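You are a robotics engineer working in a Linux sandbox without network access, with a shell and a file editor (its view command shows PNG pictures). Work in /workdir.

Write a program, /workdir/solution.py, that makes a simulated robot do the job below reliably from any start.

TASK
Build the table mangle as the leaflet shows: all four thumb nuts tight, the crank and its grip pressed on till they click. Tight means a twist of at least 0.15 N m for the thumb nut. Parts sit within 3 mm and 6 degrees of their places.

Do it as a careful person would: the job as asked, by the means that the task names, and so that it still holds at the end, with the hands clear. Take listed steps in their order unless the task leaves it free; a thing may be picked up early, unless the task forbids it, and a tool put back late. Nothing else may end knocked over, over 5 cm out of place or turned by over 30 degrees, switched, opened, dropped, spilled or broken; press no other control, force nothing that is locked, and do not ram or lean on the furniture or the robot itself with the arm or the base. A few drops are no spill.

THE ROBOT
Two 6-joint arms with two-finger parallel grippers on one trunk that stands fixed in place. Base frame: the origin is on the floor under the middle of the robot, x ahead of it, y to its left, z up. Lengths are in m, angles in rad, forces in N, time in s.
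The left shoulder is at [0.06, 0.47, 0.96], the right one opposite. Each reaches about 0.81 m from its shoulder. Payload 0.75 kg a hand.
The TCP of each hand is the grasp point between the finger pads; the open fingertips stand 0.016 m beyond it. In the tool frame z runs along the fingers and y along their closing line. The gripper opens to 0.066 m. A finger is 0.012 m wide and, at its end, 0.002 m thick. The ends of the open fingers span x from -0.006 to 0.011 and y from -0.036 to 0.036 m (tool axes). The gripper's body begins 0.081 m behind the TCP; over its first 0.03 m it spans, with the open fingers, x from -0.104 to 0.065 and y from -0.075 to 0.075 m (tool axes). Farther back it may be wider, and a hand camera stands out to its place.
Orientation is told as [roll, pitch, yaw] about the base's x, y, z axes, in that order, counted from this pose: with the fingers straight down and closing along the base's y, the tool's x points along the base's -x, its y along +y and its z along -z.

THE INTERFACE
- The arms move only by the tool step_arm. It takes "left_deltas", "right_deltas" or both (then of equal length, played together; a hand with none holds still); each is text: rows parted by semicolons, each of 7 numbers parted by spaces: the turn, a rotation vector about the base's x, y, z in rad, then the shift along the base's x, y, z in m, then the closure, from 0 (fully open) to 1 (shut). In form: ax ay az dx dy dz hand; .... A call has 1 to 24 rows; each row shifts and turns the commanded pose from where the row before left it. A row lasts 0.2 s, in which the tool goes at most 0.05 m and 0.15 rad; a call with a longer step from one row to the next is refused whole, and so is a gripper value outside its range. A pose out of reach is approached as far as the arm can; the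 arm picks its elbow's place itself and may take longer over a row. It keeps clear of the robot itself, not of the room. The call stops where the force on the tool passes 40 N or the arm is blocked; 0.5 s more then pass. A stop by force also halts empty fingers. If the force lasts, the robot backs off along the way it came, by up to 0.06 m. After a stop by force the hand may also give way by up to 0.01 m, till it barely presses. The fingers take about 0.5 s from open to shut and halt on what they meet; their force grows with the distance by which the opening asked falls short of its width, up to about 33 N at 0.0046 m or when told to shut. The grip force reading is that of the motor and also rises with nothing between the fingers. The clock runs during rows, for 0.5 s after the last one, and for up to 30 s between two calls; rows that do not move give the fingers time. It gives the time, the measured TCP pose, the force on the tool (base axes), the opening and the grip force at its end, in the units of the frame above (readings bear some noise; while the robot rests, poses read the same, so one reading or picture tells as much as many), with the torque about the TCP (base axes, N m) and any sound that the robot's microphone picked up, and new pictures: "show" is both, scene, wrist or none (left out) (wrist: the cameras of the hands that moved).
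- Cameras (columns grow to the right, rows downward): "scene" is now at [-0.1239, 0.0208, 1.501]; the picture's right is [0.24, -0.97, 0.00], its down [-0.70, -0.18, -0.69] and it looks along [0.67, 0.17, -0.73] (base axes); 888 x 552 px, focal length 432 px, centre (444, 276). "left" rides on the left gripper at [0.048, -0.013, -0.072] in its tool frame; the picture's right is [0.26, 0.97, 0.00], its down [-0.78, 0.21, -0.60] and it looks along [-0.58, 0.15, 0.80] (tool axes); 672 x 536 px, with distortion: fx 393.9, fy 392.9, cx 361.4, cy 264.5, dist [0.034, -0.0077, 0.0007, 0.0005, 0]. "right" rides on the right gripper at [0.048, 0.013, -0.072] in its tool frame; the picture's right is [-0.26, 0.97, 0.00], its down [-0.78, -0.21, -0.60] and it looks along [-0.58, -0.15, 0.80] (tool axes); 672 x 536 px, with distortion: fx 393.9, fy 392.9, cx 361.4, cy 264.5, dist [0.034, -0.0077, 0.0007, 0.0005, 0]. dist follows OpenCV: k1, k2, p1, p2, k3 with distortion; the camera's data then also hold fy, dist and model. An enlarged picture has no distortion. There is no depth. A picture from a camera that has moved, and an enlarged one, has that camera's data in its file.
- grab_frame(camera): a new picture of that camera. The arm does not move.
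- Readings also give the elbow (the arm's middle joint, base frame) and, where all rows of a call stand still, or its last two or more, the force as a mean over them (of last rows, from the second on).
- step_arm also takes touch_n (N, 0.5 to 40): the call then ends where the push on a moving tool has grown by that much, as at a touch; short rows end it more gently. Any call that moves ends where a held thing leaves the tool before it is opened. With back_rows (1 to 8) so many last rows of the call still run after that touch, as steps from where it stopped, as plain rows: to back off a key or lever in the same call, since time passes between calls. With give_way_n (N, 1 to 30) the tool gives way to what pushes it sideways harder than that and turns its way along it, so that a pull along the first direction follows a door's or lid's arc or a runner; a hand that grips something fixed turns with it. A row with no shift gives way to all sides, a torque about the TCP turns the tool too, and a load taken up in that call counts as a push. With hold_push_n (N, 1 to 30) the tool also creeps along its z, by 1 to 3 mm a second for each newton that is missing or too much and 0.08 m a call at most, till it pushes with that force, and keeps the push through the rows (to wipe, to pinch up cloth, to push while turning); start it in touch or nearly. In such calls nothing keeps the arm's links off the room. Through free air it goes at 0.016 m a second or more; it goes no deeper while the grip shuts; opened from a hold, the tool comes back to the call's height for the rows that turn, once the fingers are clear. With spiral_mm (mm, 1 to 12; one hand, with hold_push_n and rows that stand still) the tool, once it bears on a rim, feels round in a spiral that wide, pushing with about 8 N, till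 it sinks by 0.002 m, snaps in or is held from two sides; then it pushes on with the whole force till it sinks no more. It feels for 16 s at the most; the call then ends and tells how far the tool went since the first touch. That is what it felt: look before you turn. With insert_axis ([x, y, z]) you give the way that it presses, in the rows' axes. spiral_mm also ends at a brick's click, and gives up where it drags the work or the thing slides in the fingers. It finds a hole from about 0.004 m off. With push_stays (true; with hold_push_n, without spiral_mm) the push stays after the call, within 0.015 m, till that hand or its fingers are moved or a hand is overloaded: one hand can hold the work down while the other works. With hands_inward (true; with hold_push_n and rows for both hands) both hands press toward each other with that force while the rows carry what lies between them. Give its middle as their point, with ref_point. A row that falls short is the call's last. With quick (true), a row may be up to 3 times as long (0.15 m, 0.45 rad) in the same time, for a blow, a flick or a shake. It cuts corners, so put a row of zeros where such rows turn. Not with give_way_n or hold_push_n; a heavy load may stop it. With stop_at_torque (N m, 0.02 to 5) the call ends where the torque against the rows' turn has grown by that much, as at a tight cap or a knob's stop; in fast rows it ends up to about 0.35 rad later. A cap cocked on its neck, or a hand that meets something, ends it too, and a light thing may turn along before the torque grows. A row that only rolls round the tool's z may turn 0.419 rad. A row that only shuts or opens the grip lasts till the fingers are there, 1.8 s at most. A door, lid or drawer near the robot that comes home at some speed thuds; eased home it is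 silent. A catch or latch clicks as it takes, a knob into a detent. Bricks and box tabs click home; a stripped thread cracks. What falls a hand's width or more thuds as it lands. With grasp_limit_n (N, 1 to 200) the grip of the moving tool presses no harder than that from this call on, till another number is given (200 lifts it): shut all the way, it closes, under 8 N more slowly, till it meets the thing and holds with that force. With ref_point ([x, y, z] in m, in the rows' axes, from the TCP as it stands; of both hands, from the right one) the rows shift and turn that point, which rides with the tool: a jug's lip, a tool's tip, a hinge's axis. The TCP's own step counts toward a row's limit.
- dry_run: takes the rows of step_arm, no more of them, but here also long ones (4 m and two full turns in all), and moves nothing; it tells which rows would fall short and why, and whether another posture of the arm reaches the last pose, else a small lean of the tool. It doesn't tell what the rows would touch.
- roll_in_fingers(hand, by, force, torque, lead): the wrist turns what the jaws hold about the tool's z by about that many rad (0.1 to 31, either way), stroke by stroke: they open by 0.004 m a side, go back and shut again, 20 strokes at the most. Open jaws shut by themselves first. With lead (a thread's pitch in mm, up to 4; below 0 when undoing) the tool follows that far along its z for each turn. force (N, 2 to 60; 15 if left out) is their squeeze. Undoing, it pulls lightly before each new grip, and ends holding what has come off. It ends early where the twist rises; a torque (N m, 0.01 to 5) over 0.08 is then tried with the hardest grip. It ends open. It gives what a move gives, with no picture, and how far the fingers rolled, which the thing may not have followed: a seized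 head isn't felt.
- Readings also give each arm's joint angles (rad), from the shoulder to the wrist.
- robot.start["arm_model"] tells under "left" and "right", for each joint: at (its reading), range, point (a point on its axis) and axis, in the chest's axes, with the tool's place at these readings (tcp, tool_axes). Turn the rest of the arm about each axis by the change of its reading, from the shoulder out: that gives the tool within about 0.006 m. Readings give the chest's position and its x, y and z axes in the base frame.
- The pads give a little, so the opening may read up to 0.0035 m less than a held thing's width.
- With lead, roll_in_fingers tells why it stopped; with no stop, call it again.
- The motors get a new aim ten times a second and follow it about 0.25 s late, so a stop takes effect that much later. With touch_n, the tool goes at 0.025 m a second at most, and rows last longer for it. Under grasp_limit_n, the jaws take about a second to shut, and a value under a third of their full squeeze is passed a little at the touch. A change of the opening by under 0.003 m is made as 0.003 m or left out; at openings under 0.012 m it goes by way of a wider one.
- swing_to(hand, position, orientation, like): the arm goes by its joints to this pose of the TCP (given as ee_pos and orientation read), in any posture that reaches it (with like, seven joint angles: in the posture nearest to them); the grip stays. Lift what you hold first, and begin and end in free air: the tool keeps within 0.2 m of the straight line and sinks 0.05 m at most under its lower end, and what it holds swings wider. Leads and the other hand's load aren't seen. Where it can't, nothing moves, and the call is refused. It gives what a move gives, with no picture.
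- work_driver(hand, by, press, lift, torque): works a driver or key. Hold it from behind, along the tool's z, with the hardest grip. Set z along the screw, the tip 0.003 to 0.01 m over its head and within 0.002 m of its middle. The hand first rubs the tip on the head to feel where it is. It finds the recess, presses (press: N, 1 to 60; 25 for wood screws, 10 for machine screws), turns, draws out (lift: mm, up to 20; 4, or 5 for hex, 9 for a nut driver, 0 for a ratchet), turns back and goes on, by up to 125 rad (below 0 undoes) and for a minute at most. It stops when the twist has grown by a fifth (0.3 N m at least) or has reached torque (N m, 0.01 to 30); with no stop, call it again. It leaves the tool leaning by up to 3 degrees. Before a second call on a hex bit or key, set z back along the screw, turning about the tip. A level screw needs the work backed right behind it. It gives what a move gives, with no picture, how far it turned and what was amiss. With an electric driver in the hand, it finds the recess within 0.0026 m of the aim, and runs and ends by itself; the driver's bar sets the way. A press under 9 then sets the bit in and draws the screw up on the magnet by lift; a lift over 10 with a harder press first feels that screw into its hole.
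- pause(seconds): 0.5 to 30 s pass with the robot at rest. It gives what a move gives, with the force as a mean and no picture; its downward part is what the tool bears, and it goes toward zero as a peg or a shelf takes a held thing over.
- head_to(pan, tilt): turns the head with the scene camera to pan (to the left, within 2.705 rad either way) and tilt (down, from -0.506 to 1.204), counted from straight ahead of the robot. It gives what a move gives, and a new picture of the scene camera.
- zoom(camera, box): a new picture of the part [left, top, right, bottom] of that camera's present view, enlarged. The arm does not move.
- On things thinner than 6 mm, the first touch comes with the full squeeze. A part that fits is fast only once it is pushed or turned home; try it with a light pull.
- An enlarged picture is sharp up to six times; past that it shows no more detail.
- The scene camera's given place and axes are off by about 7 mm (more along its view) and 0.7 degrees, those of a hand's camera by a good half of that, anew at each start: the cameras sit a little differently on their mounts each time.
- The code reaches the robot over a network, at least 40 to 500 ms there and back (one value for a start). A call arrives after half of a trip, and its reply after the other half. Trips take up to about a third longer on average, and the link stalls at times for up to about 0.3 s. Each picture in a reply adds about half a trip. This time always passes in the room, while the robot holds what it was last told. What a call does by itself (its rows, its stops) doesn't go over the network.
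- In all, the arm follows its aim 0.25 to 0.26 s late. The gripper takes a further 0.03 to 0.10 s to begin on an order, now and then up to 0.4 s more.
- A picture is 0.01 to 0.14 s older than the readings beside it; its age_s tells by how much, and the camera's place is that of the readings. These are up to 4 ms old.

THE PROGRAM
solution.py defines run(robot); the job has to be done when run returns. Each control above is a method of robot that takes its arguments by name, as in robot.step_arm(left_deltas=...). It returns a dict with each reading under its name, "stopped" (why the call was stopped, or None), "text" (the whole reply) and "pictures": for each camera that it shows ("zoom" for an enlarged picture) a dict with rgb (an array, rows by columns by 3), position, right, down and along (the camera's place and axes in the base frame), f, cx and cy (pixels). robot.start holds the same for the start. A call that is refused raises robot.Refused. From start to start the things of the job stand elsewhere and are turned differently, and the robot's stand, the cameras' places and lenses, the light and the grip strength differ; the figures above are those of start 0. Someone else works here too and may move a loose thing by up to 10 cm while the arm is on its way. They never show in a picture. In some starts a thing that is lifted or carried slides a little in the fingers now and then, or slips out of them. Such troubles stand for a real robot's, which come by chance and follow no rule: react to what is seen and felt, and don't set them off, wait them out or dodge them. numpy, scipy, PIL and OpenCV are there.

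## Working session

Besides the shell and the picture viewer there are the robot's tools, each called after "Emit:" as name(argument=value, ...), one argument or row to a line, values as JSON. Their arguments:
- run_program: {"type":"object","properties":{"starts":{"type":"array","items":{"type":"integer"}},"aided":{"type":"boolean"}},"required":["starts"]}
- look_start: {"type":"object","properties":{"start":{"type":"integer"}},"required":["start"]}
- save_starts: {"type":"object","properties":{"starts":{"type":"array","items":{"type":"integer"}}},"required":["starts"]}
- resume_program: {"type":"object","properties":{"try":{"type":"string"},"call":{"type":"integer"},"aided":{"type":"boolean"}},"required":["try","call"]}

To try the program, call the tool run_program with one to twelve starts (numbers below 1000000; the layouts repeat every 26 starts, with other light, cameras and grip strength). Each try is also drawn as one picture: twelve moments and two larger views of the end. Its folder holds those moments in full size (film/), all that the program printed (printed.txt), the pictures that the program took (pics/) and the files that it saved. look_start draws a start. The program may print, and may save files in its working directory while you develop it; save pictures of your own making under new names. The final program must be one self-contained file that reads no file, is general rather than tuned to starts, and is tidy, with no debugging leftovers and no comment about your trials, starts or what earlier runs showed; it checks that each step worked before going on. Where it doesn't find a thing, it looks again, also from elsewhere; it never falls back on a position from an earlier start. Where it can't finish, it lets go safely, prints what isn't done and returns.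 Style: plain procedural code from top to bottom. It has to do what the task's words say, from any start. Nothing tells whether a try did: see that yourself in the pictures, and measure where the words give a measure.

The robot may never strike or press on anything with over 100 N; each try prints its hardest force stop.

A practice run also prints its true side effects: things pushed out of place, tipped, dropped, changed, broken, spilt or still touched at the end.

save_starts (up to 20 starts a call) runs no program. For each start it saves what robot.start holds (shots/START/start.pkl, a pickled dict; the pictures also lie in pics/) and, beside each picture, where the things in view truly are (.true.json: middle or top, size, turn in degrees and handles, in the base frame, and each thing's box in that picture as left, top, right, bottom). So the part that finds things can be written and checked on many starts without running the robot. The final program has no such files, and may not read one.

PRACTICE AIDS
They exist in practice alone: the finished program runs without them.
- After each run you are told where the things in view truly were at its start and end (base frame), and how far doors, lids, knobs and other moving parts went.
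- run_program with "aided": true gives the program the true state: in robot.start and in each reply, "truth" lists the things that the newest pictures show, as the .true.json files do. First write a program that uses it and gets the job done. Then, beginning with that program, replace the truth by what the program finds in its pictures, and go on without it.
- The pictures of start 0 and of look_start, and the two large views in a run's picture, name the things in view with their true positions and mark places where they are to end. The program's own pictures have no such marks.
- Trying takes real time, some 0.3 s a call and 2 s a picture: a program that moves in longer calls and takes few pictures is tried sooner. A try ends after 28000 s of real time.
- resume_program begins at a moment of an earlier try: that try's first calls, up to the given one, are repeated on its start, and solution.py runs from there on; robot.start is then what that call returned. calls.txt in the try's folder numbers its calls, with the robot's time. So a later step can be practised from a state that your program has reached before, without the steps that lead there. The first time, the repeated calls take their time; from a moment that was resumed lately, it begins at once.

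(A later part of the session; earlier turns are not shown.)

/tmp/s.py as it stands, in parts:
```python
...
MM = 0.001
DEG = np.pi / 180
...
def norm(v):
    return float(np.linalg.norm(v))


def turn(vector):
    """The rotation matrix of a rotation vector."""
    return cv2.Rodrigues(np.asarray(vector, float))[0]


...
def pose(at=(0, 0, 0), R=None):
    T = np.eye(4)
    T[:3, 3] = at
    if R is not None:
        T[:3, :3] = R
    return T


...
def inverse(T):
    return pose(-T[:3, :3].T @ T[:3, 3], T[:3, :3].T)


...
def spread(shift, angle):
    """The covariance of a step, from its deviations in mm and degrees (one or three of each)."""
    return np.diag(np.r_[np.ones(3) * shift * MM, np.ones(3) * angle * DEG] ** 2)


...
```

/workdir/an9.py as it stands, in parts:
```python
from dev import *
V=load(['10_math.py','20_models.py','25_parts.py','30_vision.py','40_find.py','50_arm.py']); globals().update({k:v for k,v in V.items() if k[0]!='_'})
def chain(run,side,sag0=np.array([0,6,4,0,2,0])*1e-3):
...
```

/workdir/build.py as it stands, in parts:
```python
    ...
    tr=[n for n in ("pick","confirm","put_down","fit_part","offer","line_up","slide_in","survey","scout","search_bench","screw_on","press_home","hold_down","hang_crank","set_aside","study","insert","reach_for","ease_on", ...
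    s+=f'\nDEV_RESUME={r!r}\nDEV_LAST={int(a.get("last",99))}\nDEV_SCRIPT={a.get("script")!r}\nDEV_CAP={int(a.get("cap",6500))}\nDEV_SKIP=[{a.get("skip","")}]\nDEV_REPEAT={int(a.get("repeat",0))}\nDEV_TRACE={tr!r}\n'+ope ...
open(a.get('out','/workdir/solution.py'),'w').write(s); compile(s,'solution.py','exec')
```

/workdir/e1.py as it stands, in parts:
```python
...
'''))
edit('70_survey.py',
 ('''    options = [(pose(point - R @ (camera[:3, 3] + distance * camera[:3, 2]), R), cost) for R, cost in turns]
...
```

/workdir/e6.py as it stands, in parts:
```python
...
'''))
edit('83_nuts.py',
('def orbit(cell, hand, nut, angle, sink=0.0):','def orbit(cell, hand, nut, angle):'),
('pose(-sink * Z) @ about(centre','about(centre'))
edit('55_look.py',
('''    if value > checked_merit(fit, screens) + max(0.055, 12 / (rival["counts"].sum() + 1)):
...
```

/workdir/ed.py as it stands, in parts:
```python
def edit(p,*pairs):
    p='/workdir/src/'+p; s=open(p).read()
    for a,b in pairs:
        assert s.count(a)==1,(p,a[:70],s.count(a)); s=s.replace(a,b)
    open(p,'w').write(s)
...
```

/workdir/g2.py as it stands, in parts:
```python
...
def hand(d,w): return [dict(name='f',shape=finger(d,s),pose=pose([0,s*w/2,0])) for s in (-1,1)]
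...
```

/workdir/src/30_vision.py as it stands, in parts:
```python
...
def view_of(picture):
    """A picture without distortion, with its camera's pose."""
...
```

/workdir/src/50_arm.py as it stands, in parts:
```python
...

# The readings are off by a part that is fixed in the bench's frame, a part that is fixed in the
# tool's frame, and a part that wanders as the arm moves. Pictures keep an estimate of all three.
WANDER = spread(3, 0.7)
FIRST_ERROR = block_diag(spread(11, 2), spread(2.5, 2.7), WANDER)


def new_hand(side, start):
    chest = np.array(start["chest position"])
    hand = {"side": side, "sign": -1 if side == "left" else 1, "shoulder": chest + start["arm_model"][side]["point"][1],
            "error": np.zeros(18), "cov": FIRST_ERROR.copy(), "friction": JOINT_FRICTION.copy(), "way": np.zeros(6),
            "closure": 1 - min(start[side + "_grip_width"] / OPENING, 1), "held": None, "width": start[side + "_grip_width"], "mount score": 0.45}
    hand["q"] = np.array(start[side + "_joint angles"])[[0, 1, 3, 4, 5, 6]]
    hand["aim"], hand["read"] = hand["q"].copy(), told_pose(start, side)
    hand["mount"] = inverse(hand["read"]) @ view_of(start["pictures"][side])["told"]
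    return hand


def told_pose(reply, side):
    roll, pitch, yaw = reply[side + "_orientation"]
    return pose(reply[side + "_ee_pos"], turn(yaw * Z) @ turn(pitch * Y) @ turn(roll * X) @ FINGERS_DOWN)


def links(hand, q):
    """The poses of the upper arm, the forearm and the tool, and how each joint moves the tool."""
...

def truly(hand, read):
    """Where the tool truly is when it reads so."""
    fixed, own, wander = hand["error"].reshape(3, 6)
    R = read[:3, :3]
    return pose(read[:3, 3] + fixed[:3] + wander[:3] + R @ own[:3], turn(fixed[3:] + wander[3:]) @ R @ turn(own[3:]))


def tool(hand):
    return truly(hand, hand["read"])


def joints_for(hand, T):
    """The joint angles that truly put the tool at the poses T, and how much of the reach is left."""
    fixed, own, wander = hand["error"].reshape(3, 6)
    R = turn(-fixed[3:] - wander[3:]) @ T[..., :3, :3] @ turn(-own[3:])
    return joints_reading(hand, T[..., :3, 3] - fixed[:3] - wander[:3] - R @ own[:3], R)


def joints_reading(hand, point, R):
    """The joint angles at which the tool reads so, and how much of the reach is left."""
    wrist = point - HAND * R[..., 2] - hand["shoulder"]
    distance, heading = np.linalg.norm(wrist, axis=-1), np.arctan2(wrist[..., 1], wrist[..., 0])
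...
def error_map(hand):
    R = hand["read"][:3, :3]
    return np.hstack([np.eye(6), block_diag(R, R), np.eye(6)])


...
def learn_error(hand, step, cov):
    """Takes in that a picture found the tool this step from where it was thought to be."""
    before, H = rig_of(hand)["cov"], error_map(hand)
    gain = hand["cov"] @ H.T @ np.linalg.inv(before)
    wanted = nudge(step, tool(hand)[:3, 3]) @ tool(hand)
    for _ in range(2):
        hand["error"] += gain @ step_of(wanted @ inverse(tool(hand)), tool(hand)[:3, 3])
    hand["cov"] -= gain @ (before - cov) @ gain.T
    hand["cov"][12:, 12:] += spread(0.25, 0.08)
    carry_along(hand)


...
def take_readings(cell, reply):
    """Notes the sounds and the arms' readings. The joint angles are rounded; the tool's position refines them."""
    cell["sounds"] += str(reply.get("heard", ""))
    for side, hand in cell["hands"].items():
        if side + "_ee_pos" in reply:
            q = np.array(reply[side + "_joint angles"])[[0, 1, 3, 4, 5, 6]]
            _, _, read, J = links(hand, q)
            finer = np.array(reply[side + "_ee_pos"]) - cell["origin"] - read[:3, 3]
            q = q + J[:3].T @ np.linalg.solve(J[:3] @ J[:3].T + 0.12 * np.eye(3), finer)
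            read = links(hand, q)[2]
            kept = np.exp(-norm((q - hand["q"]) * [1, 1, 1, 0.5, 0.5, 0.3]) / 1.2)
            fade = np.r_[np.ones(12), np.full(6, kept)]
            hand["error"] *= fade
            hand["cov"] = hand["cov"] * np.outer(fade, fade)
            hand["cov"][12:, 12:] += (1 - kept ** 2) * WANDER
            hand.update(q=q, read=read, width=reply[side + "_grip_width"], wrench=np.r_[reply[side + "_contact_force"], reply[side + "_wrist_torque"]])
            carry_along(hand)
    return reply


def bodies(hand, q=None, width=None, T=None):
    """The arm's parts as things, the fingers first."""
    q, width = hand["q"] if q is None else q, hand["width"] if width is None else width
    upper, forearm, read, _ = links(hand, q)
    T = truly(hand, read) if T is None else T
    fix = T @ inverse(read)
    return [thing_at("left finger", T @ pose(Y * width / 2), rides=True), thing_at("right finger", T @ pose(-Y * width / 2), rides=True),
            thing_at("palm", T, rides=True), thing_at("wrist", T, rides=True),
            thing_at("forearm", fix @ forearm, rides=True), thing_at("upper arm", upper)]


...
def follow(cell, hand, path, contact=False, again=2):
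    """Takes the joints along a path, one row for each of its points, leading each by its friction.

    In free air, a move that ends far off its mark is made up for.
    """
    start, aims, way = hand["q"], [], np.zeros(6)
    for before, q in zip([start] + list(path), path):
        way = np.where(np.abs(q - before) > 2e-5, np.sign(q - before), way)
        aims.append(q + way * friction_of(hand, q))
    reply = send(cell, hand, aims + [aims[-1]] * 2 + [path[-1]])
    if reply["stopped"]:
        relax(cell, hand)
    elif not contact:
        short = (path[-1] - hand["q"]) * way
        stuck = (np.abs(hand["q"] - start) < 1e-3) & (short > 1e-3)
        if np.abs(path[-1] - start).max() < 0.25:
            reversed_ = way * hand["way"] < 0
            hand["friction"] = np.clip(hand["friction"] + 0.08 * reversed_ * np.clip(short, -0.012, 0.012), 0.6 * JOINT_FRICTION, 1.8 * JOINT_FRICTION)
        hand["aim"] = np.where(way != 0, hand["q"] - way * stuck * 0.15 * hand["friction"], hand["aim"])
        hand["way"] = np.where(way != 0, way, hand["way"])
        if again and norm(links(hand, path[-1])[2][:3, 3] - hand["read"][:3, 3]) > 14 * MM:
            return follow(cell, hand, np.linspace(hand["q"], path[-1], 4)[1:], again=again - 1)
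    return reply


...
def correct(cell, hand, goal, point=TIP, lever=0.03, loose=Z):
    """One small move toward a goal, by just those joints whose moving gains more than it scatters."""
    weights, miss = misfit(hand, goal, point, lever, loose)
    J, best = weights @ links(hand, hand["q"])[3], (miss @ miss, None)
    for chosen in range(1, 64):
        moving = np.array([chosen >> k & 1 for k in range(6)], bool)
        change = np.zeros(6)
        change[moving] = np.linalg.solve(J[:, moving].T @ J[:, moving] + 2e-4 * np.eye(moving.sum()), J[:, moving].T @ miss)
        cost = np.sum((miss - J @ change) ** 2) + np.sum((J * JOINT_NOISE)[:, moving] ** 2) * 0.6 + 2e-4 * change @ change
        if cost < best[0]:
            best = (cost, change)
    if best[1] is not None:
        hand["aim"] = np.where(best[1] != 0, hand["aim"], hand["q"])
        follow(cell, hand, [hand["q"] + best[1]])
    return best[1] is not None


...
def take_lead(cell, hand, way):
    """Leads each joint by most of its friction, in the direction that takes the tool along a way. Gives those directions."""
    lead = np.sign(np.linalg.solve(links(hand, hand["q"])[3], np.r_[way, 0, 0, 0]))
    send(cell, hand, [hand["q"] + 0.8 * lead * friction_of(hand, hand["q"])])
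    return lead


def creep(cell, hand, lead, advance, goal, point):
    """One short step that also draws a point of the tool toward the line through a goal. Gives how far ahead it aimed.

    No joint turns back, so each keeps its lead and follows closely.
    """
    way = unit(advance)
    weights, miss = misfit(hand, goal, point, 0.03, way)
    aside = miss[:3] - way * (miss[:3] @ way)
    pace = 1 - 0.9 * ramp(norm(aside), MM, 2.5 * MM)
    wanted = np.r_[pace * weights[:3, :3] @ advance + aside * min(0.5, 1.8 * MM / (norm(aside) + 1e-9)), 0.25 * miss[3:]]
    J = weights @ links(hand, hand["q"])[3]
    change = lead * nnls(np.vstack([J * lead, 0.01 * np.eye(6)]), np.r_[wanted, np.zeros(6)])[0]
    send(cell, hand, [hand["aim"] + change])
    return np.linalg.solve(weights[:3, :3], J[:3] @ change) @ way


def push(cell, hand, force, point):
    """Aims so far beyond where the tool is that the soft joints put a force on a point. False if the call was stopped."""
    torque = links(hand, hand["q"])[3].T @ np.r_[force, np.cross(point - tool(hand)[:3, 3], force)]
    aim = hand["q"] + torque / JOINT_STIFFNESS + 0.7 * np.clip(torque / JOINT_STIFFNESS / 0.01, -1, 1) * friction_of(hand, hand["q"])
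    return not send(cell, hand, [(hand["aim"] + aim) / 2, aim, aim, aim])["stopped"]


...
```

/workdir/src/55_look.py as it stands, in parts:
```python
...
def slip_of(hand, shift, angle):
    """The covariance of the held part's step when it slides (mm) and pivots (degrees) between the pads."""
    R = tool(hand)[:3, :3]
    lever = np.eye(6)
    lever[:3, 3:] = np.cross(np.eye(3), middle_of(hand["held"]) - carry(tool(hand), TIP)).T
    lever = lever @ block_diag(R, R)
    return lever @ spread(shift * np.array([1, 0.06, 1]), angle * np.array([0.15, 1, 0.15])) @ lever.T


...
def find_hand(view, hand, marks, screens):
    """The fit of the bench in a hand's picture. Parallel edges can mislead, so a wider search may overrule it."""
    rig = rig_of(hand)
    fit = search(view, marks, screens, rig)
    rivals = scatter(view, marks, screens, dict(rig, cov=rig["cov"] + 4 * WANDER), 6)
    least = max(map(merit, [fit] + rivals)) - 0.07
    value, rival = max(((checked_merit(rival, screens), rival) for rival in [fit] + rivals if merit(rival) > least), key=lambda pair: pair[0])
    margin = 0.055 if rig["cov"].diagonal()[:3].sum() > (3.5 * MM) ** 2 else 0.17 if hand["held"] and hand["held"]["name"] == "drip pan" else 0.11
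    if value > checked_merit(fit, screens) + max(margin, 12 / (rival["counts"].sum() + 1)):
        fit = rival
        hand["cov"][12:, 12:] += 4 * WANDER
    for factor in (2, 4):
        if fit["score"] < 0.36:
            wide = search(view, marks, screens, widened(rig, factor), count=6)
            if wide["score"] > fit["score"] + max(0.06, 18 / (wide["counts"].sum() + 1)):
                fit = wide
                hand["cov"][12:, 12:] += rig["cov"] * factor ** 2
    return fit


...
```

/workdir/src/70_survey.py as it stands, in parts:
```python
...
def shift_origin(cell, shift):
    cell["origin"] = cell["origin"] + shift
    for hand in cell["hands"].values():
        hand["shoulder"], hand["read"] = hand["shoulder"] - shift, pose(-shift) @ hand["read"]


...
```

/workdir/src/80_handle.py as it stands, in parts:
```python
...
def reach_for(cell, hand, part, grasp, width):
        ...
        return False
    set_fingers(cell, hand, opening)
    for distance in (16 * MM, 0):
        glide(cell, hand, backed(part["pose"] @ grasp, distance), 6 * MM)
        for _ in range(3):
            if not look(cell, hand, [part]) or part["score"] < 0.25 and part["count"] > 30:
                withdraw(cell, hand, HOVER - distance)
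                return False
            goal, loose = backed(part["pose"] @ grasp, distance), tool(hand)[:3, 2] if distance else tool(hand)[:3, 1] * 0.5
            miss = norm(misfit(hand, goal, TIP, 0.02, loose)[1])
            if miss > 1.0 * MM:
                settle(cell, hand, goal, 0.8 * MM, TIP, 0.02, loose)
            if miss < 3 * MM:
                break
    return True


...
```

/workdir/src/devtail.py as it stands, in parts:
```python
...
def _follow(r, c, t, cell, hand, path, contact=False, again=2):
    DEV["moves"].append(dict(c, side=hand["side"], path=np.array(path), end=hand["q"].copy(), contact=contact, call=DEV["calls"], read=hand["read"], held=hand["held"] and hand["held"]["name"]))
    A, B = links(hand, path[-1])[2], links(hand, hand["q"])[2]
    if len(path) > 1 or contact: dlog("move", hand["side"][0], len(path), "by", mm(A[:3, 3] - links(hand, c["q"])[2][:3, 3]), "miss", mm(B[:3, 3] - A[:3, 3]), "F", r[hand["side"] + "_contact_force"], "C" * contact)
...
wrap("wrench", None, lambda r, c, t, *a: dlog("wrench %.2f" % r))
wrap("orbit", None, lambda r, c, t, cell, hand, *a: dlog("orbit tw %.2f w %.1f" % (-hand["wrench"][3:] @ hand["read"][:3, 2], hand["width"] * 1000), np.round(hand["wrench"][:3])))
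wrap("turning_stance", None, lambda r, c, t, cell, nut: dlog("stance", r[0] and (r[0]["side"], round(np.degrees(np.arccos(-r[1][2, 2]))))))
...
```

```bash
cd /workdir && cat > e7.py <<'E'
from ed import edit
edit('50_arm.py',
('''# The readings are off by a part that is fixed in the bench's frame, a part that is fixed in the
# tool's frame, and a part that wanders as the arm moves. Pictures keep an estimate of all three.
WANDER = spread(3, 0.7)
FIRST_ERROR = block_diag(spread(11, 2), spread(2.5, 2.7), WANDER)
''','''# The readings are off in four ways: by a part that wanders as the arm moves, by a part that is fixed in the bench's
# frame, by one that is fixed in the tool's frame, and by an offset of each joint. Pictures keep an estimate of all four.
WANDER = spread(2.3, 0.55)
FIRST_ERROR = block_diag(WANDER, spread(11, 0.8), spread(1.5, 0.8), np.diag((np.array([1, 0.7, 0.7, 3.2, 2, 2]) * DEG) ** 2))
ASTRAY = block_diag(spread(6, 1.4), 0.04 * FIRST_ERROR[6:, 6:])
'''),
('"error": np.zeros(18)','"error": np.zeros(24)'),
('''    hand["aim"], hand["read"] = hand["q"].copy(), told_pose(start, side)
    hand["mount"] = inverse(hand["read"]) @ view_of(start["pictures"][side])["told"]
''','''    hand["aim"], hand["mount"] = hand["q"].copy(), inverse(told_pose(start, side)) @ view_of(start["pictures"][side])["told"]
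'''),
('''def truly(hand, read):
    """Where the tool truly is when it reads so."""
    fixed, own, wander = hand["error"].reshape(3, 6)
    R = read[:3, :3]
    return pose(read[:3, 3] + fixed[:3] + wander[:3] + R @ own[:3], turn(fixed[3:] + wander[3:]) @ R @ turn(own[3:]))


def tool(hand):
    return truly(hand, hand["read"])


def joints_for(hand, T):
    """The joint angles that truly put the tool at the poses T, and how much of the reach is left."""
    fixed, own, wander = hand["error"].reshape(3, 6)
    R = turn(-fixed[3:] - wander[3:]) @ T[..., :3, :3] @ turn(-own[3:])
    return joints_reading(hand, T[..., :3, 3] - fixed[:3] - wander[:3] - R @ own[:3], R)


def joints_reading(hand, point, R):
    """The joint angles at which the tool reads so, and how much of the reach is left."""
''','''def true_links(hand, q):
    return links(hand, q + hand["error"][18:])


def jacobian(hand):
    return true_links(hand, hand["q"])[3]


def tool_at(hand, q):
    """Where the tool truly is when the joints read so."""
    wander, fixed, own, _ = hand["error"].reshape(4, 6)
    T = true_links(hand, q)[2]
    return pose(T[:3, 3] + fixed[:3] + wander[:3] + T[:3, :3] @ own[:3], turn(fixed[3:] + wander[3:]) @ T[:3, :3] @ turn(own[3:]))


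def tool(hand):
    return tool_at(hand, hand["q"])


def joints_for(hand, T):
    """The joint readings that truly put the tool at the poses T, and how much of the reach is left."""
    wander, fixed, own, offsets = hand["error"].reshape(4, 6)
    R = turn(-fixed[3:] - wander[3:]) @ T[..., :3, :3] @ turn(-own[3:])
    q, left = true_joints(hand, T[..., :3, 3] - fixed[:3] - wander[:3] - R @ own[:3], R)
    return q - offsets, left


def true_joints(hand, point, R):
    """The joint angles at which the links end in this pose, and how much of the reach is left."""
'''),
('''    R = hand["read"][:3, :3]
    return np.hstack([np.eye(6), block_diag(R, R), np.eye(6)])
''','''    R = tool(hand)[:3, :3]
    return np.hstack([np.eye(6), np.eye(6), block_diag(R, R), jacobian(hand)])
'''),
('''    hand["cov"][12:, 12:] += spread(0.25, 0.08)
''','''    hand["cov"] += block_diag(spread(0.25, 0.08), 1e-4 * FIRST_ERROR[6:, 6:])
'''),
('''            read = links(hand, q)[2]
            kept =''','''            kept ='''),
('fade = np.r_[np.ones(12), np.full(6, kept)]','fade = np.r_[np.full(6, kept), np.ones(18)]'),
('hand["cov"][12:, 12:] += (1 - kept ** 2) * WANDER','hand["cov"][:6, :6] += (1 - kept ** 2) * WANDER'),
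('hand.update(q=q, read=read, width','hand.update(q=q, width'),
('''    upper, forearm, read, _ = links(hand, q)
    T = truly(hand, read) if T is None else T
    fix = T @ inverse(read)
''','''    upper, forearm, end, _ = true_links(hand, q)
    T = tool_at(hand, q) if T is None else T
    fix = T @ inverse(end)
'''),
('norm(links(hand, path[-1])[2][:3, 3] - hand["read"][:3, 3]) > 14 * MM','norm((tool_at(hand, path[-1]) - tool(hand))[:3, 3]) > 14 * MM'),
('weights @ links(hand, hand["q"])[3], (miss','weights @ jacobian(hand), (miss'),
('np.linalg.solve(links(hand, hand["q"])[3], np.r_[way','np.linalg.solve(jacobian(hand), np.r_[way'),
('    J = weights @ links(hand, hand["q"])[3]\n','    J = weights @ jacobian(hand)\n'),
('torque = links(hand, hand["q"])[3].T','torque = jacobian(hand).T'),
)
edit('55_look.py',
('dict(rig, cov=rig["cov"] + 4 * WANDER)','dict(rig, cov=rig["cov"] + ASTRAY[:6, :6])'),
('        hand["cov"][12:, 12:] += 4 * WANDER\n','        hand["cov"] += ASTRAY\n'),
('hand["cov"][12:, 12:] += rig["cov"] * factor ** 2','hand["cov"] += block_diag(rig["cov"] * factor ** 2, ASTRAY[6:, 6:])'),
)
edit('70_survey.py',('hand["shoulder"], hand["read"] = hand["shoulder"] - shift, pose(-shift) @ hand["read"]','hand["shoulder"] = hand["shoulder"] - shift'))
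edit('83_nuts.py',('hand["read"][:3, 2]','tool(hand)[:3, 2]'))
edit('devtail.py',('read=hand["read"], ',''),('hand["read"][:3, 2]','tool(hand)[:3, 2]'))
E
python e7.py; grep -n '"read"' src/*.py; sed -n 60,80p src/80_handle.py; cat src/30_vision.py | sed -n 150,298p
```

```text
def reach_for(cell, hand, part, grasp, width):
    """Brings the open fingers round a part. False if the part isn't as it was thought to be."""
    park(cell, other_hand(cell, hand))
    set_fingers(cell, hand, OPENING)
    for _ in range(2):
        q = reachable(hand, backed(part["pose"] @ grasp, HOVER))
        if q is None or not travel(cell, hand, q):
            return False
        if norm(rig_of(hand)["cov"].diagonal()[:3]) < (9 * MM) ** 2:
            break
        look(cell, hand)
    if not (look(cell, hand, [part]) if part.get("mounted") or part.pop("astray", False) else confirm(cell, hand, part)):
        return False
    opening, room = opening_for(hand, part["pose"] @ grasp, width, obstacles_for(cell, hand))
    if room < 0.5 * MM:
        return False
    set_fingers(cell, hand, opening)
    for distance in (16 * MM, 0):
        glide(cell, hand, backed(part["pose"] @ grasp, distance), 6 * MM)
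            screens = [ridden(thing, lift) for thing in list(others) + view.get("screens", [])]
            points, normals, _, owner = visible_edges(view, here, screens, gap if reach < 8 else 1.5 * gap)
            if len(points):
                slopes = np.zeros((len(points), len(steps), 6))
                slopes[:, 0] = edge_slopes(view, points, normals, pivots[0] + steps[0, :3]) * (riding[owner] - view.get("rides", 0))[:, None]
                slopes[np.arange(len(points)), owner + 1] = edge_slopes(view, points, normals, np.array([middle_of(t) for t in here])[owner])
                data.append((slopes[:, free].reshape(len(points), -1), owner, *edge_candidates(view, project(view, points)[0], normals, reach)))
        if not data:
            continue
        slopes, owners, offsets, strengths = (np.concatenate(part) for part in zip(*data))
        step = np.zeros(len(weight))
        for width in np.geomspace(reach / 2, max(0.7, reach / 7), 7):
            share = strengths * np.exp(-0.5 * ((offsets - (slopes @ step)[:, None]) / width) ** 2)
            total = share.sum(1) + 1e-9
            trust = total / (total + 0.2) * np.minimum(total, 1) / (2 * width) ** 2
            seen = slopes.T @ (slopes * trust[:, None])
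            step = np.linalg.solve(seen + weight, slopes.T @ (trust * (share * offsets).sum(1) / total) - weight @ steps[free].ravel())
        steps[free] += step.reshape(-1, 6)
        hits = (strengths * np.exp(-0.5 * (offsets - (slopes @ step)[:, None]) ** 2)).max(axis=1)
    covs = np.linalg.inv(seen + weight)
    covs = {k: covs[6 * n:6 * n + 6, 6 * n:6 * n + 6] for n, k in enumerate(free)}
    counts = np.bincount(owners, minlength=len(things))
    scores = np.bincount(owners, hits, len(things)) / np.maximum(counts, 1)
    return {"steps": steps, "things": here, "views": shifted, "covs": covs, "scores": scores, "counts": counts, "lift": lift,
            "score": hits.sum() / (len(hits) + 5), "strain": float(steps[free].ravel() @ weight @ steps[free].ravel())}


def merit(fit):
    return fit["score"] - 0.002 * fit["strain"]


def ridden(item, lift):
    return dict(item, pose=lift @ item["pose"]) if item.get("rides") else item


def edge_fields(image, blur=1.0):
    """How strongly each pixel lies on an edge, as the cosine and sine of twice the edge's angle."""
    gx, gy = cv2.Sobel(image, -1, 1, 0) / 8, cv2.Sobel(image, -1, 0, 1) / 8
    xx, xy, yy = (gx * gx).sum(2), (gx * gy).sum(2), (gy * gy).sum(2)
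    power = np.sqrt(xx + yy) + 1e-6
    return [cv2.GaussianBlur(a / power / (power + 6), (0, 0), blur) for a in (xx - yy, 2 * xy)]


def fields_of(view, scale):
    if ("fields", scale) not in view["smooth"]:
        view["smooth"]["fields", scale] = edge_fields(smoothed(view, 0.7 if scale == 1 else 0.6 * scale)[::scale, ::scale])
    return view["smooth"]["fields", scale]


def best_shifts(view, group, others, reach, count):
    """The shifts in the picture, of up to reach pixels, at which the group's edges meet most edges."""
    scale = max(1, int(round(reach / 20)))
    points, normals, _, _ = visible_edges(view, group, others, 3.0 * scale)
    if len(points) < 8:
        return []
    half = int(reach / scale) + 1
    fields = [np.pad(field, (half, half + 1)) for field in fields_of(view, scale)]
    total = np.zeros((2 * half + 1,) * 2, np.float32)
    for (u, v), (nx, ny) in zip(np.round(project(view, points)[0] / scale).astype(int), normals):
        window = np.s_[v:v + 2 * half + 1, u:u + 2 * half + 1]
        total += (nx * nx - ny * ny) * fields[0][window] + 2 * nx * ny * fields[1][window]
    rows, columns = np.nonzero(total == cv2.dilate(total, np.ones((5, 5), np.uint8)))
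    order = np.argsort(-total[rows, columns])[:count]
    return [(total[rows[k], columns[k]] / len(points), (np.array([columns[k], rows[k]]) - half) * scale) for k in order]


def search(view, things, others=(), rig=None, count=3):
    """Like match, from several starts. What may be far off is the rig or, with none, the one thing."""
    points = visible_edges(view, things, others, 8.0)[0]
    if len(points) < 4:
        return match([view], things, others, rig, (4,))
    cov, pivot, row, sign = (rig["cov"], rig["pivot"], 0, -1) if rig else (things[0]["cov"], middle_of(things[0]), 1, 1)
    slopes = np.stack([sign * edge_slopes(view, points, np.tile(axis, (len(points), 1)), pivot) for axis in np.eye(2)], axis=1)
    common = slopes.mean(0)
    gain = cov @ common.T @ np.linalg.inv(common @ cov @ common.T + np.eye(2))
    reach = min(3 * np.sqrt(np.linalg.eigvalsh(common @ cov @ common.T)[-1]), 160)
    rest = np.linalg.cholesky(cov - gain @ common @ cov + 1e-12 * np.eye(6))
    _, sizes, modes = np.linalg.svd(slopes.reshape(-1, 6) @ rest / np.sqrt(len(points)), full_matrices=False)
    starts = []
    for share in (0, -1, 1, -2, 2)[:1 if sizes[0] < 3 else 3 if sizes[0] < 6 else 5] if reach > 6 else ():
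        steps = np.zeros((len(things) + 1, 6))
        steps[row] = share * rest @ modes[0]
        bent = match([view], things, others, rig, (), steps)
        for value, shift in best_shifts(bent["views"][0], bent["things"], [ridden(t, bent["lift"]) for t in others], reach, count):
            start = steps.copy()
            start[row] += gain @ shift
            starts.append((value, start))
    starts.sort(key=lambda start: -start[0])
    starts = [start for value, start in starts[:count] if value > 0.75 * starts[0][0]] or [None]
    reaches = (int(np.clip(2.5 * sizes[0], 8, 30)), 8, 4)[int(sizes[0] < 4):]
    return max((match([view], things, others, rig, reaches, start) for start in starts), key=merit)


def wood_of(view, things):
    """Where the picture shows the board's wood, where it ought to, and where that can be told: on the table and on the green things."""
    board, table = (silhouette(view, [thing for thing in things if thing["name"] == name]) for name in ("board", "table"))
    green = [thing for thing in things if thing["name"] in ("base", "frame", "top bar") and not thing.get("rides")]
    rest = [thing for thing in without(things, *green) if thing["name"] not in ("board", "table")]
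    zone = table * view["valid"] > cv2.dilate(silhouette(view, rest), np.ones((5, 5), np.uint8))
    due, tones = board > silhouette(view, green), smoothed(view, 0.7)
    if min((zone & due).sum(), (zone & ~due).sum()) < 500:
        return due, due, zone & False
    red = tones[..., 0] - tones[..., 1]
    return red > 0.6 * np.median(red[zone & due]) + 0.4 * np.median(red[zone & ~due]), due, zone


def sampled(image, pixels):
    column, row = np.moveaxis(np.clip(np.round(pixels), 0, np.array(image.shape[1::-1]) - 1).astype(int), -1, 0)
    return image[row, column]


def scatter(view, things, others, rig=None, count=4):
    """Matches from the best of many random steps within the "cov" of the rig or, with none, of the one thing. The wood's border guides a rig too."""
    cov, pivot, row, sign = (rig["cov"], rig["pivot"], 0, -1) if rig else (things[0]["cov"], middle_of(things[0]), 1, 1)
    rng, root = np.random.default_rng(0), np.linalg.cholesky(cov + 1e-12 * np.eye(6))
    points, normals = visible_edges(view, things, others, 9.0)[:2]
    points, normals = points[::1 + len(points) // 300], normals[::1 + len(points) // 300]
    (nx, ny), (shown, due, zone) = normals.T, wood_of(view, things + others)
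    to_wood = 8.0 * zone.any() * sum(side * sampled(due, project(view, points)[0] + 2 * side * normals) for side in BOTH)
    weights = np.column_stack([nx * nx - ny * ny, 2 * nx * ny, ny * to_wood, nx * to_wood]).ravel()
    steps = rng.standard_normal((1, 2400, 6)) * rng.choice([0.4, 0.8, 1.3], (1, 2400, 1)) @ root.T
    for scale, keep in ((4, 24), (2, 1)):
        fields = np.dstack([*fields_of(view, scale), *np.gradient(cv2.GaussianBlur(shown.astype(np.float32), (0, 0), 0.8 * scale)[::scale, ::scale])])
        swung = np.cross(steps[..., None, 3:], points - pivot)
        pixels = project(view, points + sign * (steps[..., None, :3] + swung) + np.cross(steps[..., None, 3:], swung) / 2)[0]
        values = sampled(fields, pixels / scale).reshape(*steps.shape[:2], -1) @ weights
        order = np.argsort(-values, axis=1)[:, :keep]
        best, values = np.take_along_axis(steps, order[..., None], 1).reshape(-1, 6), np.take_along_axis(values, order, 1).ravel()
        steps = best[:, None] + 0.12 * rng.standard_normal((len(best), 60, 6)) @ root.T
    starts, lever = [np.zeros(6)], np.repeat([1, 0.1 if rig else things[0]["shape"]["radius"]], 3)
    for step in best[np.argsort(-values)]:
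        if len(starts) <= count and all(norm((step - start) * lever) > 2 * MM for start in starts):
            starts.append(step)
    return [match([view], things, others, rig, (7, 4) if rig else (10, 6, 4), np.outer(np.eye(len(things) + 1)[row], start)) for start in starts]


def silhouette(view, things):
    """The pixels that the things cover. Edges that pass behind the camera are cut off before it."""
    mask, near = np.zeros(view["valid"].shape, np.uint8), 0.01
    for thing in things:
        for body in thing["shape"]["solids"] if in_view(view, thing) else ():
            corners, ends = carry(thing["pose"], body["corners"]), carry(thing["pose"], body["edges"][:, :2])
            depth = project(view, ends)[1] - near
            cut = depth[:, 0] * depth[:, 1] < 0
            (a, b), (p, q) = ends[cut].transpose(1, 0, 2), depth[cut].T
            points = np.vstack([corners[project(view, corners)[1] > near], a + (b - a) * (p / (p - q))[:, None]])
            if len(points):
                cv2.fillConvexPoly(mask, cv2.convexHull(np.round(project(view, points)[0] * 8).astype(np.int32)), 1, shift=3)
    return mask
```

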